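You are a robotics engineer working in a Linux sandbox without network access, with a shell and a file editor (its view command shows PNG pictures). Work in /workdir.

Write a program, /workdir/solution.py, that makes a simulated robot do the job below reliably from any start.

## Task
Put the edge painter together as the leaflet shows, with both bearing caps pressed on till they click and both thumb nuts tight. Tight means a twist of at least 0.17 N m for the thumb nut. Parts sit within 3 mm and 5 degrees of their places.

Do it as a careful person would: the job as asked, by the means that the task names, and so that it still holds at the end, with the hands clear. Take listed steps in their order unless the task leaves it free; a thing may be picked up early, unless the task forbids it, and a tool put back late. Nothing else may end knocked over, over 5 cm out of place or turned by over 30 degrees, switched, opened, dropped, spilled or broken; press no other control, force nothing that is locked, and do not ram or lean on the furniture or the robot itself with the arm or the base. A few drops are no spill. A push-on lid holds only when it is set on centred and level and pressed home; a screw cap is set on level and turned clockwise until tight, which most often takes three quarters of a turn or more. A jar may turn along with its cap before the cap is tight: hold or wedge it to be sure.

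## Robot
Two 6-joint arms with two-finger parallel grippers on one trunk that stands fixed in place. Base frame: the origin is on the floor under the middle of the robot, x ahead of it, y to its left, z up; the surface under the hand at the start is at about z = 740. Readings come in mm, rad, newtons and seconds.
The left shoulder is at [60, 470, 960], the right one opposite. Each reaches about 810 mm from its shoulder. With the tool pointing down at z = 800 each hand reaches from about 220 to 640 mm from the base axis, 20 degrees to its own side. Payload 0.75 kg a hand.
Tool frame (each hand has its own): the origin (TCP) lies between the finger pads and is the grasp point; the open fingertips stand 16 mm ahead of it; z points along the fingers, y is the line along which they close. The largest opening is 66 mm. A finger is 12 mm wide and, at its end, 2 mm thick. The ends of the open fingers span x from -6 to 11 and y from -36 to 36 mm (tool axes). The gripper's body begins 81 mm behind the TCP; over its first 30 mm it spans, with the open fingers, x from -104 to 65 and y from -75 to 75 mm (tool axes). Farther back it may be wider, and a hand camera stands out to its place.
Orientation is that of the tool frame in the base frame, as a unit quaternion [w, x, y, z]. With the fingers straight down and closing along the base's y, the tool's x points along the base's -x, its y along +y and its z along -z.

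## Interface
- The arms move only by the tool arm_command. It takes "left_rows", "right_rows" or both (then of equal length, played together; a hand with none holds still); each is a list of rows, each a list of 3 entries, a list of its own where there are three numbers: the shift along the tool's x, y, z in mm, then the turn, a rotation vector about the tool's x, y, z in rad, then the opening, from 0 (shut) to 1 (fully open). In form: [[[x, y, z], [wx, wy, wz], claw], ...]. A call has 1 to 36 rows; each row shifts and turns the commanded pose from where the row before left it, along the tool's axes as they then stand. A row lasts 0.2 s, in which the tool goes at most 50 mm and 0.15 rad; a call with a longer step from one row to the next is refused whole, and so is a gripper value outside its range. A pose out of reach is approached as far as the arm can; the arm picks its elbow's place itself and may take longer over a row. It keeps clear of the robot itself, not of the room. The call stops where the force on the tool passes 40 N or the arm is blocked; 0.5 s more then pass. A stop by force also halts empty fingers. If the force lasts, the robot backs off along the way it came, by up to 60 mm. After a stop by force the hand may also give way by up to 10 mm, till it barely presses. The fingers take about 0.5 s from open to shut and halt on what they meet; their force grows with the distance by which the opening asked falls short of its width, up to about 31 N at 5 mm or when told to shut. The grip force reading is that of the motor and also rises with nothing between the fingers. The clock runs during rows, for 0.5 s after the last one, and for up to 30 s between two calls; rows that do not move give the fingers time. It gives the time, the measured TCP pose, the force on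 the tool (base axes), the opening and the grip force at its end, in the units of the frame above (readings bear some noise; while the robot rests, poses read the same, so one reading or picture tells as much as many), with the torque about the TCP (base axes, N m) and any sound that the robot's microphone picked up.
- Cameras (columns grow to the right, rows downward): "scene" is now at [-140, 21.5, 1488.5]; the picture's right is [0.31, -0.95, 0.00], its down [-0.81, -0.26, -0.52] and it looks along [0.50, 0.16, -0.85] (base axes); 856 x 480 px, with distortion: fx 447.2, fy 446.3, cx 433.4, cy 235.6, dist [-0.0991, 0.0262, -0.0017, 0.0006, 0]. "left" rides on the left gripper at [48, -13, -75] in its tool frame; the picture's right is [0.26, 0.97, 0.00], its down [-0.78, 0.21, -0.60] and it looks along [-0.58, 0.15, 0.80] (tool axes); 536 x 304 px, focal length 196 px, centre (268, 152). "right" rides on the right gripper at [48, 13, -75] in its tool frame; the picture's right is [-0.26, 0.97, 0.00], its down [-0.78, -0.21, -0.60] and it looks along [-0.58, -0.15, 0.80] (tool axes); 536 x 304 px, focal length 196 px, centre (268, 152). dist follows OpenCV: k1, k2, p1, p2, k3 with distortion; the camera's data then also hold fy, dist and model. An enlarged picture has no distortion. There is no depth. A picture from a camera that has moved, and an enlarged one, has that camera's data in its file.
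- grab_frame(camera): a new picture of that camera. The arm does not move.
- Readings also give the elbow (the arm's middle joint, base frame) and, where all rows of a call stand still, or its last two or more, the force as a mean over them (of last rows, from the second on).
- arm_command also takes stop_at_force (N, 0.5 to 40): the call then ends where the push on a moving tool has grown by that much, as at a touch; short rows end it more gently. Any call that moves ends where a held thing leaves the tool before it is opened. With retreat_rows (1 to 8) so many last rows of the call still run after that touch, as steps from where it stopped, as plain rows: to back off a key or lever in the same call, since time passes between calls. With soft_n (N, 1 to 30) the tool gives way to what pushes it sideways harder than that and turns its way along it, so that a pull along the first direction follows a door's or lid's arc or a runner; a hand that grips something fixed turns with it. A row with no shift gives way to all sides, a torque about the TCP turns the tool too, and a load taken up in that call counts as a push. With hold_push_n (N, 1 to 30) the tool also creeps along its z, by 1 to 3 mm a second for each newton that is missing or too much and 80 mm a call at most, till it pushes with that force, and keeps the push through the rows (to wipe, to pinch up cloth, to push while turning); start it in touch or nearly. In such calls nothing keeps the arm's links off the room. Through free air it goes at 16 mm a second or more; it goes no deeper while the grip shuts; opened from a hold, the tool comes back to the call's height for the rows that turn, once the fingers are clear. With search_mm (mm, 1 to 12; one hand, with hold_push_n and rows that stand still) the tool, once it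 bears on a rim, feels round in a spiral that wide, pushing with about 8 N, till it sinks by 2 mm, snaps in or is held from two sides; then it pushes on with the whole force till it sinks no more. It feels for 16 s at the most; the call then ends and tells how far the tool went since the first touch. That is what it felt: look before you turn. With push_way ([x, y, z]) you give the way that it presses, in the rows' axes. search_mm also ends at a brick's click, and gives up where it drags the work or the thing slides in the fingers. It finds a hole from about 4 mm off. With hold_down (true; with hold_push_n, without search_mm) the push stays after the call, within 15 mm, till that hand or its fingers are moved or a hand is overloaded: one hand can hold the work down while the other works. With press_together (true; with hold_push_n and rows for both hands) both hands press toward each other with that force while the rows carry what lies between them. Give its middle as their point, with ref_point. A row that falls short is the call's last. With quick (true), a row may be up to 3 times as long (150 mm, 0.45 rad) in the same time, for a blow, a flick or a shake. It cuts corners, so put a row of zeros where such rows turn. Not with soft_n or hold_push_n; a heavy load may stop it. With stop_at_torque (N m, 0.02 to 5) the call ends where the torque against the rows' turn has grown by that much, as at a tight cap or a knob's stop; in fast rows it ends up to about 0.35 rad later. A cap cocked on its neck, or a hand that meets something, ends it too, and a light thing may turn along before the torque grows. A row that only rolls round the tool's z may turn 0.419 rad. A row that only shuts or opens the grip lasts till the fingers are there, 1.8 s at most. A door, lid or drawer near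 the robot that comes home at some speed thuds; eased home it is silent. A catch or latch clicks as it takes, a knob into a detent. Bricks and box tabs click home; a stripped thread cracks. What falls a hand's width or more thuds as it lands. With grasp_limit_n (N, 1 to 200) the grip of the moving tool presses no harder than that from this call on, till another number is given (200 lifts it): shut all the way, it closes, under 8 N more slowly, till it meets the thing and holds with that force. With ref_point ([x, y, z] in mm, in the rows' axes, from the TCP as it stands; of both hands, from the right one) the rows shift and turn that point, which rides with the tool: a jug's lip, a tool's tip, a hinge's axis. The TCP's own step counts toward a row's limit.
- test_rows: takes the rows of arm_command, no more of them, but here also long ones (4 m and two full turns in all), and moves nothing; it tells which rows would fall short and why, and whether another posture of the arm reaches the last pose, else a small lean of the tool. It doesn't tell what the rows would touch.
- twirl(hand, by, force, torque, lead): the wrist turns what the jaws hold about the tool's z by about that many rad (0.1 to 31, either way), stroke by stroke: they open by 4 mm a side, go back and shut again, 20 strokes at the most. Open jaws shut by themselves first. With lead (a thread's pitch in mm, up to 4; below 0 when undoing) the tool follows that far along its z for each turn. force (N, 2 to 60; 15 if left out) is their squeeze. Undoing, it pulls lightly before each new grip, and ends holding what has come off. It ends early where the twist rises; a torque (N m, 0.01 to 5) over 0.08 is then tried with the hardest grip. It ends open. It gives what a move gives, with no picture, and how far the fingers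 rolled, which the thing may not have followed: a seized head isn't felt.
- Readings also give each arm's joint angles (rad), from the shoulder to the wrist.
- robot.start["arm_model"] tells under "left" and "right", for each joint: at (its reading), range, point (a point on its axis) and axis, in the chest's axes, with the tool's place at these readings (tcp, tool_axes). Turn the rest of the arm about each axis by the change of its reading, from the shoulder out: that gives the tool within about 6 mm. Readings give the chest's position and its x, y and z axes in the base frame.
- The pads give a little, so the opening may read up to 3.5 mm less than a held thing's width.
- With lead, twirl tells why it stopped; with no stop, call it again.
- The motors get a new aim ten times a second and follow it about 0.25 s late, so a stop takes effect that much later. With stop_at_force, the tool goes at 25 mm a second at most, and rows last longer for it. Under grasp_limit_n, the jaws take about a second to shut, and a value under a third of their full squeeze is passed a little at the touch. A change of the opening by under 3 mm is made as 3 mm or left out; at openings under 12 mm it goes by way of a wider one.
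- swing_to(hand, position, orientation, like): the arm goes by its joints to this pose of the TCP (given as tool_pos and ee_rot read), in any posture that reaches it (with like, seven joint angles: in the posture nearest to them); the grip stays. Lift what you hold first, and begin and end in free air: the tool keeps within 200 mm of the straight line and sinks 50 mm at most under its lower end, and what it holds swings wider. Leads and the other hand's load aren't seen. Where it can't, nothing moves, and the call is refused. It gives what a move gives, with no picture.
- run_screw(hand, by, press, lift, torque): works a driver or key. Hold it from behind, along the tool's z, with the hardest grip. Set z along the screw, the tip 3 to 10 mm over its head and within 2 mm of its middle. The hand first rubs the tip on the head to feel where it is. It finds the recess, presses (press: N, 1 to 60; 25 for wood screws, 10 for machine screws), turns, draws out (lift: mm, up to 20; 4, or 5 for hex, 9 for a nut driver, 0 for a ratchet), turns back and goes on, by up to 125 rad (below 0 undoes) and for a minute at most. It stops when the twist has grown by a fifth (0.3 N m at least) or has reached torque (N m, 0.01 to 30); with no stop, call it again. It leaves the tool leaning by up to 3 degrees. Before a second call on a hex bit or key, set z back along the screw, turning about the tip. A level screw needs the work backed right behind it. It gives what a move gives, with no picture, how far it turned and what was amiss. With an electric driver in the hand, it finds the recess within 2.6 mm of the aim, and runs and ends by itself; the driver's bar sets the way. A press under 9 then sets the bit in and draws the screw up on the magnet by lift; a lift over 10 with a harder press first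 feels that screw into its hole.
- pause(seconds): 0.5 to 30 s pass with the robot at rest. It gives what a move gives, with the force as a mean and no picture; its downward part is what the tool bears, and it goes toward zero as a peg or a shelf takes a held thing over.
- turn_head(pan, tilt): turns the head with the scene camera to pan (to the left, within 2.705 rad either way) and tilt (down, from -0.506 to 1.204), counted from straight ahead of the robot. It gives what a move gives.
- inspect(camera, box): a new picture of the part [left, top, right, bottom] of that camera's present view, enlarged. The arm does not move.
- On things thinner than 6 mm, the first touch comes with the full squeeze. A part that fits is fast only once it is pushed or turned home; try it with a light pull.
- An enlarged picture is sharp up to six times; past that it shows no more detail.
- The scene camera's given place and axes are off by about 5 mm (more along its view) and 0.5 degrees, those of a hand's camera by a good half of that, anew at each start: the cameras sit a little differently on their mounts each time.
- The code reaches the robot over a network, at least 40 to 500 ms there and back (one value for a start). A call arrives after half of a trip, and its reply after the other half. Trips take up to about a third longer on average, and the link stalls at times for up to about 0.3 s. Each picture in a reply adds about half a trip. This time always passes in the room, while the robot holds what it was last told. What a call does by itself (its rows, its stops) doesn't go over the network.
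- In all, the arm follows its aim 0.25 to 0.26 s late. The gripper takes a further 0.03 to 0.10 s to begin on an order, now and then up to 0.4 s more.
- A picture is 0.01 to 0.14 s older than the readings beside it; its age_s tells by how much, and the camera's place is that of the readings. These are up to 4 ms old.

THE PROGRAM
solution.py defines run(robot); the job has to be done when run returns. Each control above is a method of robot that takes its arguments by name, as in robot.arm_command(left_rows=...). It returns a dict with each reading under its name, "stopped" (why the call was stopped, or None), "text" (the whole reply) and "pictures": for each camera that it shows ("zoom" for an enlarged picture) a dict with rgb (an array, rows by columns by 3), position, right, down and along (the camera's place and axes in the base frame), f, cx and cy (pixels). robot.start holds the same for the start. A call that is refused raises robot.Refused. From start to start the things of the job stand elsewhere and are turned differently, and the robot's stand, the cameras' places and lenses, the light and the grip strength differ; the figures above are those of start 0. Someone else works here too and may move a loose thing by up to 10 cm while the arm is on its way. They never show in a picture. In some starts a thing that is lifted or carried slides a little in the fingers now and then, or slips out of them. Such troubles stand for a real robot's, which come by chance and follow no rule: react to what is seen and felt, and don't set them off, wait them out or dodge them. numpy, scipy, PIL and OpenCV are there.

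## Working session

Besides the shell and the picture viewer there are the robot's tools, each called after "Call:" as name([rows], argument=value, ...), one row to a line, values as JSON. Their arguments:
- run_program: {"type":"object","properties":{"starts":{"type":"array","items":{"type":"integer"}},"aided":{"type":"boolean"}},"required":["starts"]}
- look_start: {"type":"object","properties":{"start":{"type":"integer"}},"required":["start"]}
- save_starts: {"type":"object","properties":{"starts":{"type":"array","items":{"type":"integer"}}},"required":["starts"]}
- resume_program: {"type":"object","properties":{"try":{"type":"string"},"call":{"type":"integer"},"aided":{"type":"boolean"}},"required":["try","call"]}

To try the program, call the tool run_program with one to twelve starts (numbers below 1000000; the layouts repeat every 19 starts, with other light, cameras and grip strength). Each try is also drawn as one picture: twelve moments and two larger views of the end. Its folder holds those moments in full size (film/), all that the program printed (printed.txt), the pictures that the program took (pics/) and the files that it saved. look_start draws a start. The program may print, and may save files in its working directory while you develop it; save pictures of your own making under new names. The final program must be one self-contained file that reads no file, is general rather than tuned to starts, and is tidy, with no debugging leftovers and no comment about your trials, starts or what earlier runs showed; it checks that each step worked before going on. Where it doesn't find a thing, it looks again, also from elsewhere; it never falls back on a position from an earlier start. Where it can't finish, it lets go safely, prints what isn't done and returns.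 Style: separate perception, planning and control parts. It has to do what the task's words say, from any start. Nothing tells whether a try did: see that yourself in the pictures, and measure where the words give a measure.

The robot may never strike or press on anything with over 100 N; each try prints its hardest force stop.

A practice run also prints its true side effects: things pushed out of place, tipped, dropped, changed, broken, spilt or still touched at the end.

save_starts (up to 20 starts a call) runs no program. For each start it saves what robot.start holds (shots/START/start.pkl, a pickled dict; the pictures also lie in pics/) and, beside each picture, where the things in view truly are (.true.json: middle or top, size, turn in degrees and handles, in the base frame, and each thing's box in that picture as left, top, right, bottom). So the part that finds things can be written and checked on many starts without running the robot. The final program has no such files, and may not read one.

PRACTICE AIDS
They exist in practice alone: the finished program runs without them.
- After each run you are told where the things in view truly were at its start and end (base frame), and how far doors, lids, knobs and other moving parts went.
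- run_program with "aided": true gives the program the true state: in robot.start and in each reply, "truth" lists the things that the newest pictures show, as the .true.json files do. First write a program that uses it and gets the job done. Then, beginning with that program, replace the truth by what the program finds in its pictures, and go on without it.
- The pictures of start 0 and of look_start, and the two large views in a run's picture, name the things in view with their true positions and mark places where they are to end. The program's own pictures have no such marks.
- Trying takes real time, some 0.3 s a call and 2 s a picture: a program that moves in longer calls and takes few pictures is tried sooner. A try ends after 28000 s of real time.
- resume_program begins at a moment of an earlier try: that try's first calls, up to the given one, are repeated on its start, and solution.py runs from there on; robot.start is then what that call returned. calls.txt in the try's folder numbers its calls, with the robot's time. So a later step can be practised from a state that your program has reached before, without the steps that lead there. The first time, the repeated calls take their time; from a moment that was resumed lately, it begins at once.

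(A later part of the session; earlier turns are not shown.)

Call:
run_program(starts=[256,257,259,260,261,264,265,269], aided=true)

```text
start 256: the program ran to its end; ended at 1639 s after 1115 calls; force stops 0; side effects: none; picture: runs/068_start256/film.png
truly, at the start (base frame, mm): edge painter frame middle [530.0, 20.0, 772.0], turned -90.0 degrees; paint trough middle [611.0, 77.0, 751.0], turned -88.0 degrees; paint roller middle [560.0, 167.0, 764.0], turned -61.0 degrees; paint wiper middle [630.0, -89.0, 751.0], turned 17.0 degrees; guide deck middle [490.0, -169.0, 748.0], turned 96.0 degrees; bearing cap middle [343.0, -108.0, 745.0], turned 18.0 degrees; bearing cap middle [335.0, -200.0, 745.0], turned 106.0 degrees; thumb nut middle [354.0, -1.0, 747.0], turned 53.0 degrees; thumb nut middle [427.0, 73.0, 747.0], turned -30.0 degrees; case lid middle [490.0, -400.0, 767.0], turned 0.0 degrees; knurled handle nut middle [365.0, 360.0, 748.0], turned -90.0 degrees; roller cradle middle [560.0, 167.0, 754.0], turned -61.0 degrees; knurled handle nut middle [420.0, 360.0, 748.0], turned -90.0 degrees
truly, at the end (base frame, mm): edge painter frame middle [480.0, 34.0, 772.0], turned -144.0 degrees; paint trough middle [480.0, 34.0, 763.0], turned -144.0 degrees; paint roller middle [480.0, 34.0, 779.0], turned -144.0 degrees; guide deck middle [479.0, 34.0, 798.0], turned 36.0 degrees; bearing cap middle [466.0, 53.0, 792.0], turned -144.0 degrees; bearing cap middle [493.0, 15.0, 792.0], turned -144.0 degrees; thumb nut middle [446.0, -25.0, 800.0], turned 115.0 degrees; thumb nut middle [514.0, 93.0, 800.0], turned -16.0 degrees; rivet cap middle [365.0, 473.0, 745.0], turned -90.0 degrees; rivet cap middle [365.0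, 421.0, 745.0], turned -90.0 degrees; rivet cap middle [365.0, 525.0, 745.0], turned -90.0 degrees; rivet cap middle [420.0, 473.0, 745.0], turned -90.0 degrees; rivet cap middle [420.0, 421.0, 745.0], turned -90.0 degrees; knurled handle nut middle [365.0, 360.0, 748.0], turned -90.0 degrees; rivet cap middle [420.0, 525.0, 745.0], turned -90.0 degrees; knurled handle nut middle [420.0, 360.0, 748.0], turned -90.0 degrees
The edge painter is put together.
calls 1115 clock 1639 real 1033

start 257: the program ran to its end; ended at 1369 s after 1032 calls; force stops 0; side effects: none; picture: runs/068_start257/film.png
truly, at the start (base frame, mm): edge painter frame middle [515.0, 9.0, 772.0], turned 16.0 degrees; paint trough middle [443.0, 175.0, 751.0], turned -28.0 degrees; paint roller middle [289.0, 130.0, 764.0], turned -98.0 degrees; paint wiper middle [312.0, -109.0, 751.0], turned 130.0 degrees; guide deck middle [477.0, -131.0, 748.0], turned -15.0 degrees; bearing cap middle [331.0, 55.0, 745.0], turned -32.0 degrees; bearing cap middle [282.0, -189.0, 745.0], turned -32.0 degrees; thumb nut middle [504.0, -243.0, 747.0], turned 131.0 degrees; thumb nut middle [373.0, -34.0, 747.0], turned -72.0 degrees; roller cradle middle [289.0, 130.0, 754.0], turned -98.0 degrees; case lid middle [440.0, -400.0, 767.0], turned 0.0 degrees; knurled handle nut middle [315.0, 360.0, 748.0], turned -90.0 degrees; knurled handle nut middle [370.0, 360.0, 748.0], turned -90.0 degrees; oval turn lock middle [445.0, 345.0, 749.0], turned -90.0 degrees
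truly, at the end (base frame, mm): edge painter frame middle [471.0, 42.0, 772.0], turned 35.0 degrees; paint trough middle [471.0, 42.0, 763.0], turned 35.0 degrees; paint roller middle [472.0, 42.0, 779.0], turned 35.0 degrees; guide deck middle [472.0, 43.0, 798.0], turned 35.0 degrees; bearing cap middle [458.0, 62.0, 792.0], turned -145.0 degrees; bearing cap middle [485.0, 23.0, 792.0], turned -146.0 degrees; thumb nut middle [437.0, -16.0, 800.0], turned 91.0 degrees; thumb nut middle [506.0, 101.0, 800.0], turned -104.0 degrees; rivet cap middle [315.0, 473.0, 745.0], turned -90.0 degrees; rivet cap middle [370.0, 473.0, 745.0], turned -90.0 degrees; rivet cap middle [315.0, 421.0, 745.0], turned -90.0 degrees; rivet cap middle [315.0, 525.0, 745.0], turned -90.0 degrees; rivet cap middle [370.0, 421.0, 745.0], turned -90.0 degrees; rivet cap middle [370.0, 525.0, 745.0], turned -90.0 degrees; case lid middle [440.0, -400.0, 767.0], turned 0.0 degrees; knurled handle nut middle [315.0, 360.0, 748.0], turned -90.0 degrees
Trouble: the trough is not where it was
Trouble: the deck slipped out of the fingers
The edge painter is put together.
calls 1032 clock 1369 real 926

start 259: the program ran to its end; ended at 1323 s after 958 calls; force stops 0; side effects: none; picture: runs/068_start259/film.png
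truly, at the start (base frame, mm): edge painter frame middle [399.0, 100.0, 772.0], turned -96.0 degrees; paint trough middle [512.0, 227.0, 751.0], turned 41.0 degrees; paint roller middle [282.0, 171.0, 764.0], turned -95.0 degrees; paint wiper middle [535.0, 336.0, 751.0], turned 10.0 degrees; guide deck middle [450.0, -185.0, 748.0], turned 158.0 degrees; bearing cap middle [485.0, 7.0, 745.0], turned 76.0 degrees; bearing cap middle [379.0, -13.0, 745.0], turned 14.0 degrees; thumb nut middle [295.0, -127.0, 747.0], turned 117.0 degrees; thumb nut middle [523.0, 73.0, 747.0], turned -128.0 degrees; roller cradle middle [282.0, 170.0, 754.0], turned -95.0 degrees; oval turn lock middle [395.0, 395.0, 749.0], turned -90.0 degrees; case lid middle [390.0, -350.0, 767.0], turned 0.0 degrees; knurled handle nut middle [320.0, 410.0, 748.0], turned -90.0 degrees; knurled handle nut middle [265.0, 410.0, 748.0], turned -90.0 degrees; name card frame middle [480.0, 400.0, 744.0], turned -90.0 degrees; rivet cap middle [320.0, 471.0, 745.0], turned -90.0 degrees
truly, at the end (base frame, mm): edge painter frame middle [351.0, 21.0, 772.0], turned -67.0 degrees; paint trough middle [352.0, 21.0, 763.0], turned 113.0 degrees; paint roller middle [352.0, 21.0, 779.0], turned -67.0 degrees; paint wiper middle [341.0, 45.0, 775.0], turned -67.0 degrees; guide deck middle [351.0, 21.0, 798.0], turned -67.0 degrees; bearing cap middle [330.0, 12.0, 792.0], turned -67.0 degrees; bearing cap middle [373.0, 30.0, 792.0], turned 113.0 degrees; thumb nut middle [401.0, -25.0, 800.0], turned -141.0 degrees; thumb nut middle [301.0, 67.0, 800.0], turned 15.0 degrees; rivet cap middle [320.0, 471.0, 745.0], turned -90.0 degrees; rivet cap middle [320.0, 523.0, 745.0], turned -90.0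 degrees; knurled handle nut middle [320.0, 410.0, 748.0], turned -90.0 degrees; strap keeper middle [385.0, 475.0, 744.0], turned -90.0 degrees; rivet cap middle [265.0, 471.0, 745.0], turned -90.0 degrees; long divider middle [336.0, -590.0, 762.0], turned -90.0 degrees; short divider middle [304.0, -590.0, 762.0], turned -90.0 degrees
Trouble: no hand can press on the bearing cap
Trouble: the thumb nut slipped out of the fingers
Trouble: the fingers missed the thumb nut on its stud
The edge painter is put together.
calls 958 clock 1323 real 902

start 260: the program ran to its end; ended at 1670 s after 1121 calls; force stops 0; side effects: none; picture: runs/068_start260/film.png
truly, at the start (base frame, mm): edge painter frame middle [518.0, 57.0, 772.0], turned -174.0 degrees; paint trough middle [354.0, -5.0, 751.0], turned -143.0 degrees; paint roller middle [458.0, 185.0, 764.0], turned -111.0 degrees; paint wiper middle [459.0, 323.0, 751.0], turned -102.0 degrees; guide deck middle [550.0, -88.0, 748.0], turned -15.0 degrees; bearing cap middle [525.0, -213.0, 745.0], turned -82.0 degrees; bearing cap middle [360.0, 149.0, 745.0], turned -124.0 degrees; thumb nut middle [420.0, -64.0, 747.0], turned -161.0 degrees; thumb nut middle [382.0, -148.0, 747.0], turned 126.0 degrees; roller cradle middle [458.0, 184.0, 754.0], turned -111.0 degrees; case lid middle [440.0, -350.0, 767.0], turned 0.0 degrees; knurled handle nut middle [315.0, 410.0, 748.0], turned -90.0 degrees; knurled handle nut middle [370.0, 410.0, 748.0], turned -90.0 degrees; oval turn lock middle [445.0, 395.0, 749.0], turned -90.0 degrees; rivet cap middle [315.0, 471.0, 745.0], turned -90.0 degrees; rivet cap middle [370.0, 471.0, 745.0], turned -90.0 degrees
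truly, at the end (base frame, mm): edge painter frame middle [389.0, 55.0, 772.0], turned -172.0 degrees; paint trough middle [389.0, 56.0, 763.0], turned -173.0 degrees; paint roller middle [389.0, 55.0, 779.0], turned -173.0 degrees; paint wiper middle [363.0, 53.0, 775.0], turned -173.0 degrees; guide deck middle [389.0, 55.0, 798.0], turned 8.0 degrees; bearing cap middle [386.0, 78.0, 792.0], turned 7.0 degrees; bearing cap middle [392.0, 32.0, 792.0], turned 8.0 degrees; thumb nut middle [331.0, 19.0, 800.0], turned -169.0 degrees; thumb nut middle [447.0, 91.0, 800.0], turned 101.0 degrees; rivet cap middle [315.0, 471.0, 745.0], turned -90.0 degrees; knurled handle nut middle [315.0, 410.0, 748.0], turned -90.0 degrees; rivet cap middle [370.0, 471.0, 745.0], turned -90.0 degrees; rivet cap middle [315.0, 523.0, 745.0], turned -90.0 degrees; knurled handle nut middle [370.0, 410.0, 748.0], turned -90.0 degrees; rivet cap middle [370.0, 523.0, 745.0], turned -90.0 degrees; short divider middle [322.0, -590.0, 762.0], turned -90.0 degrees
Trouble: no hand can press on the bearing cap
Trouble: the bearing cap does not click
Trouble: the bearing cap does not sit in its place
Trouble: the bearing cap does not sit in its place
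Trouble: the bearing cap does not sit in its place
The edge painter is put together.
calls 1121 clock 1670 real 1080

start 261: the program ran to its end; ended at 1804 s after 1320 calls; force stops 0; side effects: none; picture: runs/068_start261/film.png
truly, at the start (base frame, mm): edge painter frame middle [480.0, 20.0, 772.0], turned -90.0 degrees; paint trough middle [558.0, 152.0, 751.0], turned -86.0 degrees; paint roller middle [446.0, 174.0, 764.0], turned -87.0 degrees; paint wiper middle [555.0, 52.0, 751.0], turned 161.0 degrees; guide deck middle [481.0, -226.0, 748.0], turned -100.0 degrees; bearing cap middle [332.0, 37.0, 745.0], turned -55.0 degrees; bearing cap middle [347.0, -150.0, 745.0], turned -35.0 degrees; thumb nut middle [376.0, 35.0, 747.0], turned 68.0 degrees; thumb nut middle [369.0, -62.0, 747.0], turned -178.0 degrees; case lid middle [440.0, -400.0, 767.0], turned 0.0 degrees; roller cradle middle [446.0, 174.0, 754.0], turned -87.0 degrees; knurled handle nut middle [315.0, 360.0, 748.0], turned -90.0 degrees; knurled handle nut middle [370.0, 360.0, 748.0], turned -90.0 degrees; oval turn lock middle [445.0, 345.0, 749.0], turned -90.0 degrees; edge painter leaflet middle [723.0, 55.0, 873.0], turned -95.0 degrees
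truly, at the end (base frame, mm): edge painter frame middle [336.0, 23.0, 772.0], turned -96.0 degrees; paint trough middle [336.0, 23.0, 763.0], turned -95.0 degrees; paint roller middle [336.0, 23.0, 779.0], turned -96.0 degrees; paint wiper middle [334.0, -3.0, 775.0], turned 85.0 degrees; guide deck middle [336.0, 23.0, 798.0], turned -96.0 degrees; bearing cap middle [312.0, 25.0, 792.0], turned -96.0 degrees; bearing cap middle [359.0, 20.0, 793.0], turned 85.0 degrees; thumb nut middle [314.0, 87.0, 800.0], turned 94.0 degrees; thumb nut middle [357.0, -42.0, 800.0], turned -86.0 degrees; rivet cap middle [315.0, 473.0, 745.0], turned -90.0 degrees; rivet cap middle [370.0, 473.0, 745.0], turned -90.0 degrees; rivet cap middle [315.0, 421.0, 745.0], turned -90.0 degrees; rivet cap middle [370.0, 421.0, 745.0], turned -90.0 degrees; rivet cap middle [315.0, 525.0, 745.0], turned -90.0 degrees; rivet cap middle [370.0, 525.0, 745.0], turned -90.0 degrees; case lid middle [440.0, -400.0, 767.0], turned 0.0 degrees
Trouble: the bearing cap is not where it was
Trouble: the deck slipped out of the fingers
Trouble: the arm can't reach a pose
Trouble: the bearing cap does not sit in its place
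Trouble: there is no way to move the bearing cap
Trouble: the bearing cap is not where it was
Trouble: the bearing cap does not sit in its place
Trouble: there is no way to move the bearing cap
Trouble: there is no way to move the bearing cap
The edge painter is put together.
calls 1320 clock 1804 real 1238

start 264: the program ran to its end; ended at 1330 s after 867 calls; force stops 0; side effects: none; picture: runs/068_start264/film.png
truly, at the start (base frame, mm): edge painter frame middle [503.0, 55.0, 772.0], turned -79.0 degrees; paint trough middle [515.0, 365.0, 751.0], turned 2.0 degrees; paint roller middle [559.0, 236.0, 764.0], turned -123.0 degrees; paint wiper middle [450.0, 178.0, 751.0], turned 149.0 degrees; guide deck middle [573.0, -121.0, 748.0], turned 3.0 degrees; bearing cap middle [333.0, 245.0, 745.0], turned 66.0 degrees; bearing cap middle [344.0, -97.0, 745.0], turned -39.0 degrees; thumb nut middle [400.0, 160.0, 747.0], turned 32.0 degrees; thumb nut middle [464.0, -98.0, 747.0], turned 44.0 degrees; roller cradle middle [559.0, 236.0, 754.0], turned -123.0 degrees; knurled handle nut middle [365.0, 460.0, 748.0], turned -90.0 degrees; knurled handle nut middle [420.0, 460.0, 748.0], turned -90.0 degrees; case lid middle [490.0, -300.0, 767.0], turned 0.0 degrees; oval turn lock middle [495.0, 445.0, 749.0], turned -90.0 degrees
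truly, at the end (base frame, mm): edge painter frame middle [459.0, 5.0, 772.0], turned -90.0 degrees; paint trough middle [459.0, 5.0, 763.0], turned -90.0 degrees; paint roller middle [459.0, 5.0, 779.0], turned -89.0 degrees; paint wiper middle [459.0, 32.0, 775.0], turned 91.0 degrees; guide deck middle [459.0, 5.0, 798.0], turned 90.0 degrees; bearing cap middle [483.0, 5.0, 792.0], turned -90.0 degrees; bearing cap middle [436.0, 5.0, 792.0], turned 91.0 degrees; thumb nut middle [431.0, 67.0, 800.0], turned 75.0 degrees; thumb nut middle [488.0, -57.0, 800.0], turned 105.0 degrees; short divider middle [340.0, -540.0, 762.0], turned -90.0 degrees; short divider middle [372.0, -540.0, 762.0], turned -90.0 degrees; knurled handle nut middle [365.0, 460.0, 748.0], turned -90.0 degrees; short divider middle [404.0, -540.0, 762.0], turned -90.0 degrees; rivet cap middle [365.0, 521.0, 745.0], turned -90.0 degrees; knurled handle nut middle [420.0, 460.0, 748.0], turned -90.0 degrees; long divider middle [436.0, -540.0, 762.0], turned -90.0 degrees
Trouble: the deck is not where it was
The edge painter is put together.
calls 867 clock 1330 real 846

start 265: the program ran to its end; ended at 1311 s after 960 calls; force stops 0; side effects: none; picture: runs/068_start265/film.png
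truly, at the start (base frame, mm): edge painter frame middle [480.0, 20.0, 772.0], turned -90.0 degrees; paint trough middle [565.0, 61.0, 751.0], turned 104.0 degrees; paint roller middle [371.0, 94.0, 764.0], turned -111.0 degrees; paint wiper middle [278.0, -224.0, 751.0], turned -5.0 degrees; guide deck middle [522.0, -214.0, 748.0], turned 80.0 degrees; bearing cap middle [332.0, 24.0, 745.0], turned -175.0 degrees; bearing cap middle [454.0, 195.0, 745.0], turned -85.0 degrees; thumb nut middle [521.0, 191.0, 747.0], turned -135.0 degrees; thumb nut middle [332.0, -133.0, 747.0], turned 69.0 degrees; roller cradle middle [371.0, 94.0, 754.0], turned -111.0 degrees; case lid middle [440.0, -400.0, 767.0], turned 0.0 degrees; knurled handle nut middle [315.0, 360.0, 748.0], turned -90.0 degrees; knurled handle nut middle [370.0, 360.0, 748.0], turned -90.0 degrees; oval turn lock middle [445.0, 345.0, 749.0], turned -90.0 degrees; edge painter leaflet middle [748.0, -31.0, 873.0], turned -81.0 degrees
truly, at the end (base frame, mm): edge painter frame middle [455.0, 4.0, 772.0], turned -121.0 degrees; paint trough middle [455.0, 4.0, 763.0], turned -121.0 degrees; paint roller middle [456.0, 4.0, 779.0], turned -121.0 degrees; paint wiper middle [442.0, -19.0, 775.0], turned 59.0 degrees; guide deck middle [455.0, 5.0, 798.0], turned 59.0 degrees; bearing cap middle [475.0, -8.0, 792.0], turned 59.0 degrees; bearing cap middle [435.0, 16.0, 792.0], turned 59.0 degrees; thumb nut middle [463.0, 72.0, 800.0], turned -128.0 degrees; thumb nut middle [447.0, -63.0, 800.0], turned 70.0 degrees; rivet cap middle [315.0, 473.0, 745.0], turned -90.0 degrees; rivet cap middle [370.0, 473.0, 745.0], turned -90.0 degrees; rivet cap middle [315.0, 525.0, 745.0], turned -90.0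 degrees; rivet cap middle [315.0, 421.0, 745.0], turned -90.0 degrees; rivet cap middle [370.0, 525.0, 745.0], turned -90.0 degrees; rivet cap middle [370.0, 421.0, 745.0], turned -90.0 degrees; case lid middle [440.0, -400.0, 767.0], turned 0.0 degrees
Trouble: the bearing cap slipped out of the fingers
The edge painter is put together.
calls 960 clock 1311 real 869

start 269: the program ran to its end; ended at 1422 s after 941 calls; force stops 0; side effects: none; picture: runs/068_start269/film.png
truly, at the start (base frame, mm): edge painter frame middle [418.0, 94.0, 772.0], turned -165.0 degrees; paint trough middle [498.0, 235.0, 751.0], turned 116.0 degrees; paint roller middle [284.0, 235.0, 764.0], turned -89.0 degrees; paint wiper middle [269.0, -97.0, 751.0], turned -131.0 degrees; guide deck middle [432.0, -176.0, 748.0], turned 70.0 degrees; bearing cap middle [287.0, 91.0, 745.0], turned 80.0 degrees; bearing cap middle [342.0, -210.0, 745.0], turned 84.0 degrees; thumb nut middle [456.0, -53.0, 747.0], turned -125.0 degrees; thumb nut middle [323.0, -73.0, 747.0], turned -2.0 degrees; roller cradle middle [284.0, 235.0, 754.0], turned -89.0 degrees; case lid middle [390.0, -350.0, 767.0], turned 0.0 degrees; oval turn lock middle [395.0, 395.0, 749.0], turned -90.0 degrees; knurled handle nut middle [320.0, 410.0, 748.0], turned -90.0 degrees; edge painter leaflet middle [682.0, 54.0, 873.0], turned -100.0 degrees; knurled handle nut middle [265.0, 410.0, 748.0], turned -90.0 degrees; name card frame middle [480.0, 400.0, 744.0], turned -90.0 degrees
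truly, at the end (base frame, mm): edge painter frame middle [389.0, 91.0, 772.0], turned 163.0 degrees; paint trough middle [389.0, 91.0, 763.0], turned -17.0 degrees; paint roller middle [389.0, 91.0, 779.0], turned 163.0 degrees; paint wiper middle [364.0, 99.0, 775.0], turned 163.0 degrees; guide deck middle [388.0, 92.0, 798.0], turned -17.0 degrees; bearing cap middle [382.0, 68.0, 792.0], turned -17.0 degrees; bearing cap middle [395.0, 113.0, 792.0], turned 164.0 degrees; thumb nut middle [321.0, 82.0, 800.0], turned 170.0 degrees; thumb nut middle [456.0, 100.0, 800.0], turned -5.0 degrees; rivet cap middle [320.0, 471.0, 745.0], turned -90.0 degrees; knurled handle nut middle [320.0, 410.0, 748.0], turned -90.0 degrees; rivet cap middle [320.0, 523.0, 745.0], turned -90.0 degrees; rivet cap middle [265.0, 471.0, 745.0], turned -90.0 degrees; strap keeper middle [385.0, 475.0, 744.0], turned -90.0 degrees; knurled handle nut middle [265.0, 410.0, 748.0], turned -90.0 degrees; long divider middle [336.0, -590.0, 762.0], turned -90.0 degrees
Trouble: the bearing cap is not where it was
Trouble: the arm can't reach a pose
The edge painter is put together.
calls 941 clock 1422 real 928
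```

```bash
cd /workdir; ls runs | tail -20; grep "TROUBLE\|MOVE\|FORCED\|pop\|heard" runs/068_start261/notes.txt | cut -c1-220; echo; grep "TROUBLE\|MOVE\|FORCED\|pop\|heard" runs/068_start260/notes.txt | cut -c1-220
```

```text
067_start240
067_start242
067_start244
067_start245
067_start246
067_start247
067_start248
067_start250
067_start251
067_start252
067_start253
067_start255
068_start256
068_start257
068_start259
068_start260
068_start261
068_start264
068_start265
068_start269
56 MOVE thumb nut right w22 lean 7>7 skew 0 [366. -57.] -> [ 568. -184.] 
81 MOVE thumb nut left w22 lean 0>0 skew 0 [372.  40.] -> [525. 236.] 
115 MOVE bearing cap left w30 lean 0>0 skew 0 [328.  42.] -> [365. 235.] 
140 MOVE frame left w57 lean 22>22 skew 0 [477.  26.] -> [312.  -4.] 
162 MOVE trough left w56 lean 7>7 skew 0 [553. 159.] -> [331.   2.] seat
209 MOVE wiper left w29 lean 22>22 skew 0 [552.  58.] -> [332. -26.] seat
268 MOVE roller left w24 lean 0>7 skew 0 [442. 180.] -> [331.   1.] seat
305 MOVE bearing cap left w30 lean 37>52 skew 0 [366. 235.] -> [526. 156.] 
334 MOVE bearing cap left w30 lean 7>7 skew 0 [525. 153.] -> [307.   0.] seat
375 EXTRA arm_command None {'heard': 'snap'}
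389 MOVE bearing cap right w30 lean 0>0 skew 0 [ 345. -145.] -> [ 368. -145.] 
395 TROUBLE the bearing cap is not where it was
405 MOVE bearing cap right w12 lean 15>14 skew 0 [ 271. -153.] -> [447. -65.] 
430 MOVE bearing cap left w30 lean 37>52 skew 0 [447. -63.] -> [447. -45.] 
460 MOVE bearing cap right w30 lean 7>7 skew 0 [447. -45.] -> [354.   3.] seat
501 EXTRA arm_command None {'heard': 'snap'}
507 FORCED from [330.79   1.42]
507 MOVE frame right w57 lean 22>22 skew 0 [331.   1.] -> [466.   1.] 
523 MOVE frame left w57 lean 22>22 skew 0 [456.   6.] -> [471.   6.] 
545 FORCED to [461.12   4.1 ]
549 MOVE deck right w34 lean 14>14 skew 0 [ 479. -220.] -> [461.   4.] seat
566 TROUBLE the deck slipped out of the fingers
573 MOVE deck right w34 lean 15>14 skew 0 [ 487. -163.] -> [461.   4.] seat
608 MOVE thumb nut right w22 lean 14>15 skew 0 [ 566. -183.] -> [492. -56.] seat
730 TROUBLE the arm can't reach a pose
737 MOVE frame left w57 lean 22>22 skew 0 [463.   5.] -> [403. -25.] 
753 MOVE frame right w57 lean 14>14 skew 0 [430. -10.] -> [400. -25.] 
774 EXTRA arm_command None {'heard': 'pop, pop'}
867 TROUBLE the bearing cap does not sit in its place
874 TROUBLE there is no way to move the bearing cap
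876 MOVE frame right w57 lean 7>7 skew 0 [410. -26.] -> [320.  34.] 
900 MOVE bearing cap right w30 lean 5>22 skew 0 [400. -33.] -> [308.  26.] seat
903 TROUBLE the bearing cap is not where it was
918 MOVE bearing cap right w30 lean 15>14 skew 0 [ 339. -108.] -> [ 408. -125.] 
948 MOVE bearing cap right w30 lean 37>52 skew 0 [ 408. -122.] -> [ 388. -165.] 
974 MOVE bearing cap right w30 lean 22>22 skew 0 [ 389. -166.] -> [307.  27.] seat
1029 EXTRA arm_command None {'heard': 'snap'}
1048 TROUBLE the bearing cap does not sit in its place
1055 TROUBLE there is no way to move the bearing cap
1057 TROUBLE there is no way to move the bearing cap
1065 MOVE bearing cap right w30 lean 52>37 skew -16 [543.  20.] -> [467.  36.] 
1092 MOVE bearing cap left w30 lean 14>14 skew 0 [467.  35.] -> [354.  22.] seat
1128 EXTRA arm_command None {'heard': 'snap'}
1153 MOVE thumb nut left w22 lean 0>0 skew 0 [524. 236.] -> [307.  88.] seat

58 MOVE trough left w56 lean 7>7 skew 0 [354.  -5.] -> [551. 259.] 
86 MOVE frame left w57 lean 22>22 skew 0 [518.  57.] -> [353.  42.] 
107 MOVE trough left w56 lean 0>0 skew 0 [551. 259.] -> [372.  50.] seat
145 MOVE wiper left w17 lean 0>0 skew 0 [461. 323.] -> [346.  46.] seat
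185 MOVE roller left w24 lean 0>0 skew 0 [459. 185.] -> [372.  50.] seat
218 FORCED from [371.67  49.79]
218 MOVE frame left w57 lean 22>22 skew 0 [372.  50.] -> [492.  35.] 
234 MOVE frame left w57 lean 22>22 skew 0 [480.  31.] -> [495.  31.] 
250 FORCED to [485.2   28.75]
260 MOVE bearing cap right w30 lean 0>0 skew 0 [ 524. -214.] -> [349. -79.] 
285 MOVE bearing cap left w30 lean 37>52 skew 0 [348. -78.] -> [371. 220.] 
314 MOVE bearing cap left w30 lean 14>14 skew 0 [372. 219.] -> [483.  52.] seat
354 EXTRA arm_command None {'heard': 'snap'}
369 MOVE bearing cap left w30 lean 0>0 skew 0 [361. 149.] -> [371. 200.] 
396 MOVE bearing cap left w30 lean 52>37 skew 0 [370. 199.] -> [489.   5.] seat
429 TROUBLE no hand can press on the bearing cap
436 MOVE frame left w57 lean 22>22 skew 0 [485.  29.] -> [365.  44.] 
454 EXTRA arm_command None {'heard': 'pop'}
466 TROUBLE the bearing cap does not click
483 TROUBLE the bearing cap does not sit in its place
516 TROUBLE the bearing cap does not sit in its place
534 TROUBLE the bearing cap does not sit in its place
544 MOVE bearing cap left w30 lean 18>15 skew 0 [387.  77.] -> [386.  80.] seat
585 EXTRA arm_command None {'heard': 'snap'}
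607 EXTRA arm_command None {'heard': 'snap'}
616 MOVE deck right w34 lean 22>22 skew 0 [549. -89.] -> [389.  57.] seat
657 MOVE thumb nut right w22 lean 6>7 skew 0 [420. -64.] -> [331.  22.] seat
865 MOVE thumb nut right w22 lean 0>0 skew 0 [ 381. -147.] -> [309. -59.] 
889 MOVE thumb nut left w22 lean 7>7 skew 0 [310. -58.] -> [446.  92.] seat
```

```bash
cd /workdir; cat src/m_job.py
```

```text
# ======================================================================== the job

class Job:
    """The leaflet's steps in their order. After any trouble the arms back out, and the step begins anew with a look round."""
    HEAD_POSES = ((0.0, 0.85), (0.15, 0.95), (-0.15, 0.75))
    PATIENCE = 20

    def __init__(self, robot):
        self.robot, self.world = robot, World()
        self.skills = Skills(robot, self.world)
        self.sight, self.planner = self.skills.sight, self.skills.planner
        world = self.world
        self.parts = [world.frame, world.trough, world.wiper, world.roller, *world.caps, world.deck, *world.nuts]
        self.head_poses = itertools.cycle(self.HEAD_POSES)

    def _look_round(self, needed):
        """Brings the world up to date, and makes sure that the needed things are found."""
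        self.skills.park()
        if self.world.mat is None:
            pan, tilt = next(self.head_poses)
            self.robot.turn_head(pan=pan, tilt=tilt)
        self.sight.survey()
        for arm in self.skills.arms:
            if not arm.calibrated:
                self.skills.calibrate(arm)
        if any(thing in needed for thing in self.world.lost()):
            self.skills.sweep()
        for thing in self.world.lost():
            if thing in needed:
                raise Trouble("the %s is nowhere to be seen" % thing.kind.name)

    def _bring_frame(self):
        """Clears the frame's way and drags it to where the arms can build on it."""
        for _ in range(8):
            move, path, in_way = self.planner.drag()
            if move is None:
                return
            if not in_way:
                self.skills.drag(move)
            elif in_way[0].examined:
                self.skills.transfer(self.planner.next_move(in_way[0], False, path))
            else:
                self.skills.examine(in_way[0])

    def _free_hands(self, direct=False):
        """Puts down what a hand still holds; if direct, on its seat."""
        for arm in self.skills.arms:
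            if arm.load is not None:
                if self.world.frame.pose is None:
                    self._look_round([self.world.frame])
                self.skills.transfer(self.planner.next_move(arm.load, direct))

    def _prepare(self, frame):
        self._free_hands()
        self._look_round(self.world.things if frame.failures < 2 else [frame])
        self._bring_frame()

    def _bare_trough(self):
        """Takes the wiper off a trough that has left its place."""
        trough, wiper = self.world.trough, self.world.wiper
        if trough.loose and wiper.loose and WIPER.shape.clearance(TROUGH.shape, inv(wiper.pose) @ trough.pose) < 2:
            self.skills.transfer(self.planner.next_move(wiper, False))

    def _install(self, thing):
        trough = self.world.trough
        if thing.held:
            self._free_hands(direct=thing.failures % 2 == 1)
        else:
            self._free_hands()
            self._look_round([self.world.frame, thing, self.world.wiper])
        if isinstance(thing.last_trouble, OutOfReach):
            self._bring_frame()
        if thing.kind is WIPER and thing.failures:
            self.skills.check_seat(trough)
        self._bare_trough()
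        for _ in range(6):
            if thing.seat is None:
                if not thing.examined:
                    self.skills.examine(thing)
                self.skills.transfer(self.planner.next_move(thing))
        if thing.seat is None:
            raise Trouble("the %s does not get to its place" % thing.kind.name)
        if thing.kind is WIPER:
            self.skills.check_seat(trough)
        self.skills.check_seat(thing)
        if thing.kind is CAP:
            self.skills.clip(thing)
            self.skills.check_seat(thing)
        if thing.kind is NUT:
            self.skills.screw(thing)

    def _recover(self, thing, trouble):
        """Backs out after a trouble. If the same has gone wrong twice running, the thing is sought anew."""
        print("Trouble:", trouble)
        note("TROUBLE", trouble)
        again = str(trouble) == str(thing.last_trouble)
        if again and thing.loose:
            thing.miss()
        thing.last_trouble, thing.failures = None if again else trouble, thing.failures + 1
        self.skills.withdraw()

    def unfinished(self):
        """The parts that are not done, in the leaflet's order. After a pop the caps have to be pressed again."""
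        if self.world.heard("pop"):
            for cap in self.world.caps:
                cap.done, cap.failures = False, cap.failures + 1
        return [thing for thing in self.parts if not thing.done]

    def assemble(self):
        while self.unfinished():
            thing = self.unfinished()[0]
            if thing.failures >= self.PATIENCE:
                raise Trouble("too much went wrong with the " + thing.kind.name)
            try:
                (self._prepare if thing.kind is FRAME else self._install)(thing)
                thing.done = True
            except Trouble as trouble:
                self._recover(thing, trouble)

    def leave(self):
        """Puts down what a hand still holds, and takes the hands clear."""
        with contextlib.suppress(Trouble):
            self._free_hands()
        for arm in self.skills.arms:
            with contextlib.suppress(Trouble):
                arm.park()


def run(robot):
    job = Job(robot)
    try:
        job.assemble()
    except Trouble as trouble:
        print("Giving up:", trouble)
    job.leave()
    missing = [thing.kind.name for thing in job.unfinished()]
    print("Not done: " + ", ".join(missing) if missing else "The edge painter is put together.")
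```

```bash
cd /workdir; cat src/l_skills.py
```

```text
# ======================================================================== control: skills

class Skills:
    """What the hands can do. One arm works at a time, while the other is parked."""
    SEATED = 2.6  # the height over its seat above which a part has not gone in
    HOLE_SHADE, PRESS_GAP = 0.85, 14.0
    LONG_STROKE, SHORT_STROKE = 5.3, 1.5
    NUT_GAP, NUT_DEPTH, NUT_CLEAR, NUT_PUSH = 31.0, 3.0, 16.0, 9.0
    NUT_CAUGHT, NUT_DOWN = 4.6, 2.4  # heights over its seat below which a nut has caught the thread, and is on the deck
    SNUG, TIGHT, FIRM = 0.12, 0.18, 0.24  # N m

    def __init__(self, robot, world):
        self.world = world
        self.arms = [Arm(robot, world, hand) for hand in ("left", "right")]
        self.sight, self.planner = Sight(robot, world), Planner(world, self.arms)

    def park(self, but=None):
        for arm in self.arms:
            if arm is not but:
                arm.park()

    def _go(self, arm, tool, gap=None):
        self.park(but=arm)
        if arm.load is None:
            arm.claw = (gap or Gripper.WIDEST) / Gripper.WIDEST
        arm.travel(tool)

    def withdraw(self):
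        """Backs the arms out of whatever they were doing. What they carry stays in the fingers."""
        for arm in self.arms:
            if arm.aim is not None and not arm.parked:
                with contextlib.suppress(Trouble):
                    arm.relax()
                with contextlib.suppress(Trouble):
                    if arm.load is None:
                        arm.open_to(arm.gap + 6)
                    arm.slide(arm.tool() @ shift(z=-30) if arm.load is None else shift(z=30) @ arm.tool(), free=False)

    def calibrate(self, arm):
        """Finds the camera's place on the hand, and from a few views of the mat how the arm truly stands."""
        for count in range(4):
            self._go(arm, self.planner.calibration_view(arm, count == 0))
            for gap in (30, Gripper.WIDEST) * (count < 2):
                arm.open_to(gap)
                self.sight.find_mount(arm)
            self.sight.look(arm, apply(arm.tool() @ arm.mount, corners((-60, -40, 200), (60, 40, 200))))
        arm.calibrated = True

    def _view(self, thing, point, distance, facing=EZ):
        """Brings a free hand's camera to look at a point; gives its arm, or None if no hand gets there."""
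        arm, tool, _ = self.planner.view(thing, point, distance, facing)
        if arm:
            self._go(arm, tool)
        return arm

    def sweep(self):
        """Searches the workplace with the hands' cameras till no thing is lost."""
        for y, x in itertools.product((0, -140, 140, -280, 260), (-160, -20, 120)):
            point = apply(self.world.mat, (x, y, 0))
            arm = self.world.lost() and self._view(None, point, 260)
            if arm:
                with contextlib.suppress(Trouble):
                    self.sight.look(arm, point + corners((-70, -70, 0), (70, 70, 0)))
                    self.sight.seek_nearby()

    def examine(self, thing):
        """Makes sure on which side a thing lies, and which way a cap's holes face."""
        point, sides = thing.pose[:3, 3], [unit(side * thing.pose[:3, 2] + 0.3 * EZ) for side in (1, -1)]
        facing = min(sides, key=lambda side: self.planner.view(thing, point, 200, side)[2]) if thing.kind is CAP else EZ
        arm = self._view(thing, point, 200, facing)
        if arm is None:
            raise Trouble("no camera gets a view of the " + thing.kind.name)
        self.sight.rest_of(arm, thing)
        if thing.kind is CAP:
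            flips = [UPRIGHT, turn(EY, np.pi)]
            shades = [self.sight.hole_shade(thing.pose @ flip) for flip in flips]
            for k, flip in enumerate(flips):
                face = -(thing.pose @ flip)[:3, 2]
                if shades[k] is None and (shades[1 - k] or 1) > self.HOLE_SHADE and face[2] > -0.5:
                    self.sight.look_at(self._view(thing, point, 200, unit(face + 0.3 * EZ)) or arm, thing)
                    shades[k] = self.sight.hole_shade(thing.pose @ flip)
            thing.pose = thing.pose @ flips[np.argmin([shade or self.HOLE_SHADE for shade in shades])]
        thing.examined = True

    def _take_hold(self, move):
        arm, thing = move.arm, move.thing
        self._go(arm, move.taking(thing.pose) @ shift(z=-50), move.wide)
        self.sight.look_at(arm, thing)
        arm.poise(move.taking(thing.pose), 6.0)
        self.sight.look_at(arm, thing)
        target, planned = move.taking(thing.pose), inv(move.grip)
        arm.settle(target, 1.0)
        if not arm.shut_on(move.width):
            raise Trouble("the fingers missed the " + thing.kind.name)
        miss = offset(inv(arm.tool()) @ target @ planned, planned)
        arm.take(thing, move.width, nudged(planned, miss * (1, 0, 1, 0, 1, 0)))

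    def _let_go(self, move):
        move.arm.release(move.parting)
        move.arm.slide(move.arm.tool() @ shift(z=-35))

    def transfer(self, move):
        """Takes a thing, unless it is in the hand already, and brings it to the move's goal.

        Small things are carried gently: a hard pinch would shoot them away if they slipped.
        """
        arm, in_hand = move.arm, move.arm.load is not None
        if not in_hand:
            self._take_hold(move)
            self.sight.watch_load(arm, lifted=False)
        arm.gentle = move.thing.kind in (WIPER, CAP, NUT)
        if not in_hand:
            arm.slide(shift(z=35) @ arm.tool(), free=False)
        if move.seat is None:
            self._set_down(move)
        else:
            self._insert(move)

    def _set_down(self, move):
        arm, thing = move.arm, move.thing

        def tool(height):
            axes = (move.goal @ move.grip)[:3, :3]
            return pose(move.goal[:3, 3] + height * EZ - axes @ arm.hold[:3, 3], axes)

        self._go(arm, tool(22))
        with contextlib.suppress(Trouble):
            self.sight.watch_load(arm)
        arm.poise(tool(0), 6.0)
        arm.line_up(tool(0), 6.0, 10, 1.5)
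        if arm.lower(tool(0)[2, 3], 0.7 * arm.LIGHT_PUSH) > 7:
            raise Trouble("something is in the way of the " + thing.kind.name)
        note("release", offset(arm.tool(), tool(0)))
        arm.relax()
        thing.put(move.goal, 2, 2)
        self._let_go(move)
        self.sight.look_at(arm, thing)
        note("put down", offset(thing.pose, move.goal))

    def drag(self, move):
        """Slides the frame over the table, since it is too heavy to lift."""
        arm, frame = move.arm, move.thing
        self._take_hold(move)
        try:
            arm.drag(move.goal @ inv(frame.pose) @ arm.tool())
            arm.relax()
        finally:
            step = offset(arm.tool() @ arm.hold, frame.pose)
            frame.put(nudged(frame.pose, step * (1, 1, 0, 0, 0, 1)), 2, 2)
            self._let_go(move)
        self.sight.look_at(arm, frame)
        note("dragged", offset(frame.pose, move.goal))

    def _insert(self, move):
        """Lines the thing in hand up with its seat and lowers it home; tries again from wherever it catches."""
        arm, thing, frame = move.arm, move.thing, self.world.frame
        level, end = ENTRY[thing.kind], REST_HEIGHT.get(thing.kind, 0.0)
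        radii = (1.9,) if thing.kind is WIPER else (1.9, 3.0, 4.0)  # wider circles of the wiper would drag the trough along

        def tool(height):
            return shift(z=height) @ frame.pose @ move.seat @ inv(arm.hold)

        def height():
            return arm.tool()[2, 3] - tool(0)[2, 3]

        def watch():
            self.sight.watch_load(arm)
            self.sight.confirm(frame)
            if thing.kind is not ROLLER and norm(rotvec(arm.hold @ move.grip)) > 9 * DEG:
                raise Trouble("the %s has turned in the fingers" % thing.kind.name)

        def sinks(touch, depth):
            """Bears lightly on the thing at the height touch, and feels round till it has sunk below depth."""
            arm.lower(tool(touch)[2, 3], arm.LIGHT_PUSH)
            note("lowered", thing.kind.name, offset(arm.tool(), tool(touch)))
            for radius in radii:
                if height() > depth:
                    arm.rub(tool(touch), radius, tool(depth)[2, 3])
                    note("rubbed", offset(arm.tool(), tool(touch)))
            return height() <= depth

        self._go(arm, tool(level + 24))
        watch()
        arm.gentle = False
        for aside in ((0, 0, 0), (-1, 0.4, 0), (1, -0.4, 0), (0, 0, 0)):
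            arm.poise(tool(level), 7.0)
            watch()
            arm.line_up(pose(frame.pose[:3, :3] @ aside) @ tool(level), 7.0, thing.kind.radius, 0.55)
            if sinks(level, level - 2.2):
                if height() > end + 5:
                    arm.slide(tool(end + 2), 5.0, False)
                if sinks(end, end + self.SEATED):
                    break
        else:
            raise Trouble("the %s does not go into its place" % thing.kind.name)
        arm.relax()
        thing.seat, thing.clicked, thing.turns = shift(z=end) @ move.seat, False, 0.0
        self._let_go(move)

    def check_seat(self, thing):
        """Looks whether a thing sits on its seat, also from elsewhere. If not, it and what it carries count as loose or lost."""
        frame, arm = self.world.frame, next((arm for arm in self.arms if not arm.parked), None)
        for side in range(3):
            if side or arm is None:
                arm = self._view(frame, (frame.pose @ thing.seat)[:3, 3], 160, unit(EZ + rot(EZ * 2.1 * side)[0] * 0.6))
            place = arm and self.sight.seat_error(arm, thing)
            if place is not None and thing.kind.sits(place, self._on_stud(thing, place) if thing.kind is NUT else thing.seat):
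                if thing.kind is TROUGH:
                    thing.seat = shift(np.clip(place[0, 3], -1, 1) - thing.seat[0, 3]) @ thing.seat
                return
        for part in (self.world.wiper, thing) if thing.kind is TROUGH else (thing,):
            if part.seat is not None:
                part.unseat(None if place is None else frame.pose @ place @ inv(thing.seat) @ part.seat)
        raise Trouble("the %s does not sit in its place" % thing.kind.name)

    def clip(self, cap):
        """Presses on a cap with the fingertips, harder and harder, till it clicks. It may have clicked as it was set on."""
        frame, home = self.world.frame, shift(z=SEATS[CAP][0][2, 3] - cap.seat[2, 3]) @ cap.seat
        arm, grip = self.planner.presser(home)

        def tool(height):
            return shift(z=height) @ frame.pose @ grip

        self._go(arm, tool(24), self.PRESS_GAP)
        self.sight.look_at(arm, frame)
        arm.poise(tool(REST_HEIGHT[CAP]), 6.0)
        self.sight.look_at(arm, frame)
        arm.line_up(tool(REST_HEIGHT[CAP]), 6.0, 10, 0.9)
        arm.lower(tool(REST_HEIGHT[CAP])[2, 3], arm.LIGHT_PUSH)
        cap.clicked |= self.world.heard("snap")
        for force in (14, 20, 25)[:2 if cap.clicked else 3]:
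            miss = offset(arm.tool(), tool(0))
            note("pressing", force, miss, cap.clicked)
            if miss[2] < -3 or norm(miss[:2]) > 5:
                raise Trouble("the fingers have slid off the bearing cap")
            arm.press(force)
            if self.world.heard("snap"):
                cap.seat, cap.clicked = home, True
                break
        note("pressed", cap.clicked, offset(arm.tool(), tool(0)))
        arm.relax()
        arm.slide(arm.tool() @ shift(z=-35))
        if not cap.clicked:
            raise Trouble("the bearing cap does not click")

    @staticmethod
    def _on_stud(nut, place):
        """Of a nut's poses on its stud, that which is nearest to a measured one."""
        home = SEATS[NUT][0][2, 3]
        return shift(z=np.clip(place[2, 3], home, home + THREAD_LENGTH + 1) - nut.seat[2, 3]) @ nut.seat

    def _over_nut(self, arm, nut, aside, roll):
        """The pose in which the upright hand holds a nut, aside of its TCP, with its last joint at the reading roll."""
        centre = (self.world.frame.pose @ nut.seat)[:3, 3]
        return upright(arm, centre + (Gripper.TIP[2] - self.NUT_DEPTH) * EZ, roll) @ shift(-aside)

    def _nut_height(self, arm, nut, roll):
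        """Turns the open hand back, clear of the deck, and measures how high the nut stands over its seat.

        A nut that is much lower than its turns account for is upside down, and has slid over the thread.
        """
        arm.relax()
        arm.open_to(self.NUT_GAP)
        if arm.tool()[2, 3] < self._over_nut(arm, nut, 0.0, roll)[2, 3] - 2:
            arm.poise(arm.tool(), 5.0)
        arm.roll(arm.linkage.side * (arm.q[5] - roll), pace=0.4, rest=1)
        place = self.sight.seat_error(arm, nut)
        if place is None or norm(place[:2, 3] - nut.seat[:2, 3]) > 3:
            raise Trouble("the thumb nut is not on its stud")
        nut.seat = self._on_stud(nut, place)
        height = nut.seat[2, 3] - SEATS[NUT][0][2, 3]
        if height + nut.turns * THREAD_PITCH < THREAD_LENGTH / 2:
            nut.unseat(self.world.frame.pose @ nut.seat @ OVERTURNED)
            raise Trouble("the thumb nut is upside down")
        return height

    def _grip_nut(self, arm, nut, aside, roll):
        """Takes hold of a nut on its stud. Fingers that are not well round it first line up above it."""
        target = self._over_nut(arm, nut, aside, roll)
        miss = offset(arm.tool(), target)
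        if norm(miss[:2]) > 5 or miss[2] > 7:
            arm.poise(target, self.NUT_CLEAR)
            arm.line_up(target, self.NUT_CLEAR, 12, 1.0)
            if arm.lower(target[2, 3]) > 7:
                raise Trouble("the fingers do not get round the thumb nut")
        arm.line_up(target, 0.0, 12, 0.9)
        if abs(arm.tool()[2, 3] - target[2, 3]) > 2.2:
            arm.poise(target, 5.0)
            arm.settle(target, 0.9)
        arm.relax()
        note("at nut", offset(arm.tool(), target), nut.seat[2, 3] - SEATS[NUT][0][2, 3], miss)
        if not arm.shut_on(NUT.widths[0]):
            raise Trouble("the fingers missed the thumb nut on its stud")

    @staticmethod
    def _stroke(arm, angle, aside, twist):
        """Turns the nut in the fingers, and tells whether it came to resist with this twist."""
        reason = arm.roll(angle, aside, stop_at_torque=twist)
        note("stroke" if twist < Skills.FIRM else "firmed", reason is not None, angle, twist, arm.q[5], arm.gap)
        if reason and "torque" not in reason:
            raise Trouble("the fingers have slid off the thumb nut")
        return reason is not None

    def screw(self, nut):
        """Runs a nut down its stud stroke by stroke, till it is on the deck and resists with the twist asked for.

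        The strokes in which it may get tight are short, and hold it with the very middle of the fingertips.
        """
        arm = self.planner.turner((self.world.frame.pose @ nut.seat)[:3, 3])
        start, stopped, short, stops = arm.linkage.side * self.LONG_STROKE / 2, False, False, 0
        self._go(arm, shift(z=25) @ self._over_nut(arm, nut, 2.0, start), self.NUT_GAP)
        self.sight.look_at(arm, self.world.frame)
        for _ in range(22):
            height = self._nut_height(arm, nut, start)
            free_turn, down = 2 * np.pi * (height - 0.5) / THREAD_PITCH, height < self.NUT_DOWN
            short = stopped or free_turn < 2 or short and down
            aside, angle = (3.5, self.SHORT_STROKE) if short else (2.0, min(free_turn, self.LONG_STROKE))
            self._grip_nut(arm, nut, aside, start)
            if height > self.NUT_CAUGHT:
                arm.press(self.NUT_PUSH)
            nut.turns += angle / (2 * np.pi)
            stopped = self._stroke(arm, angle, aside, self.SNUG if down and not short else self.TIGHT)
            stops += stopped and short and down
            if stops == 2:
                break
            nut.seat = shift(z=-min(height, THREAD_PITCH * angle / (2 * np.pi)) * (not stopped)) @ nut.seat
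        if not stops:
            raise Trouble("the thumb nut does not get tight")
        for _ in range(2):
            self._nut_height(arm, nut, start)
            self._grip_nut(arm, nut, 3.5, start)
            if self._stroke(arm, 1.0, 3.5, self.FIRM):
                break
        arm.open_to(self.NUT_GAP)
        arm.slide(arm.tool() @ shift(z=-30))
```

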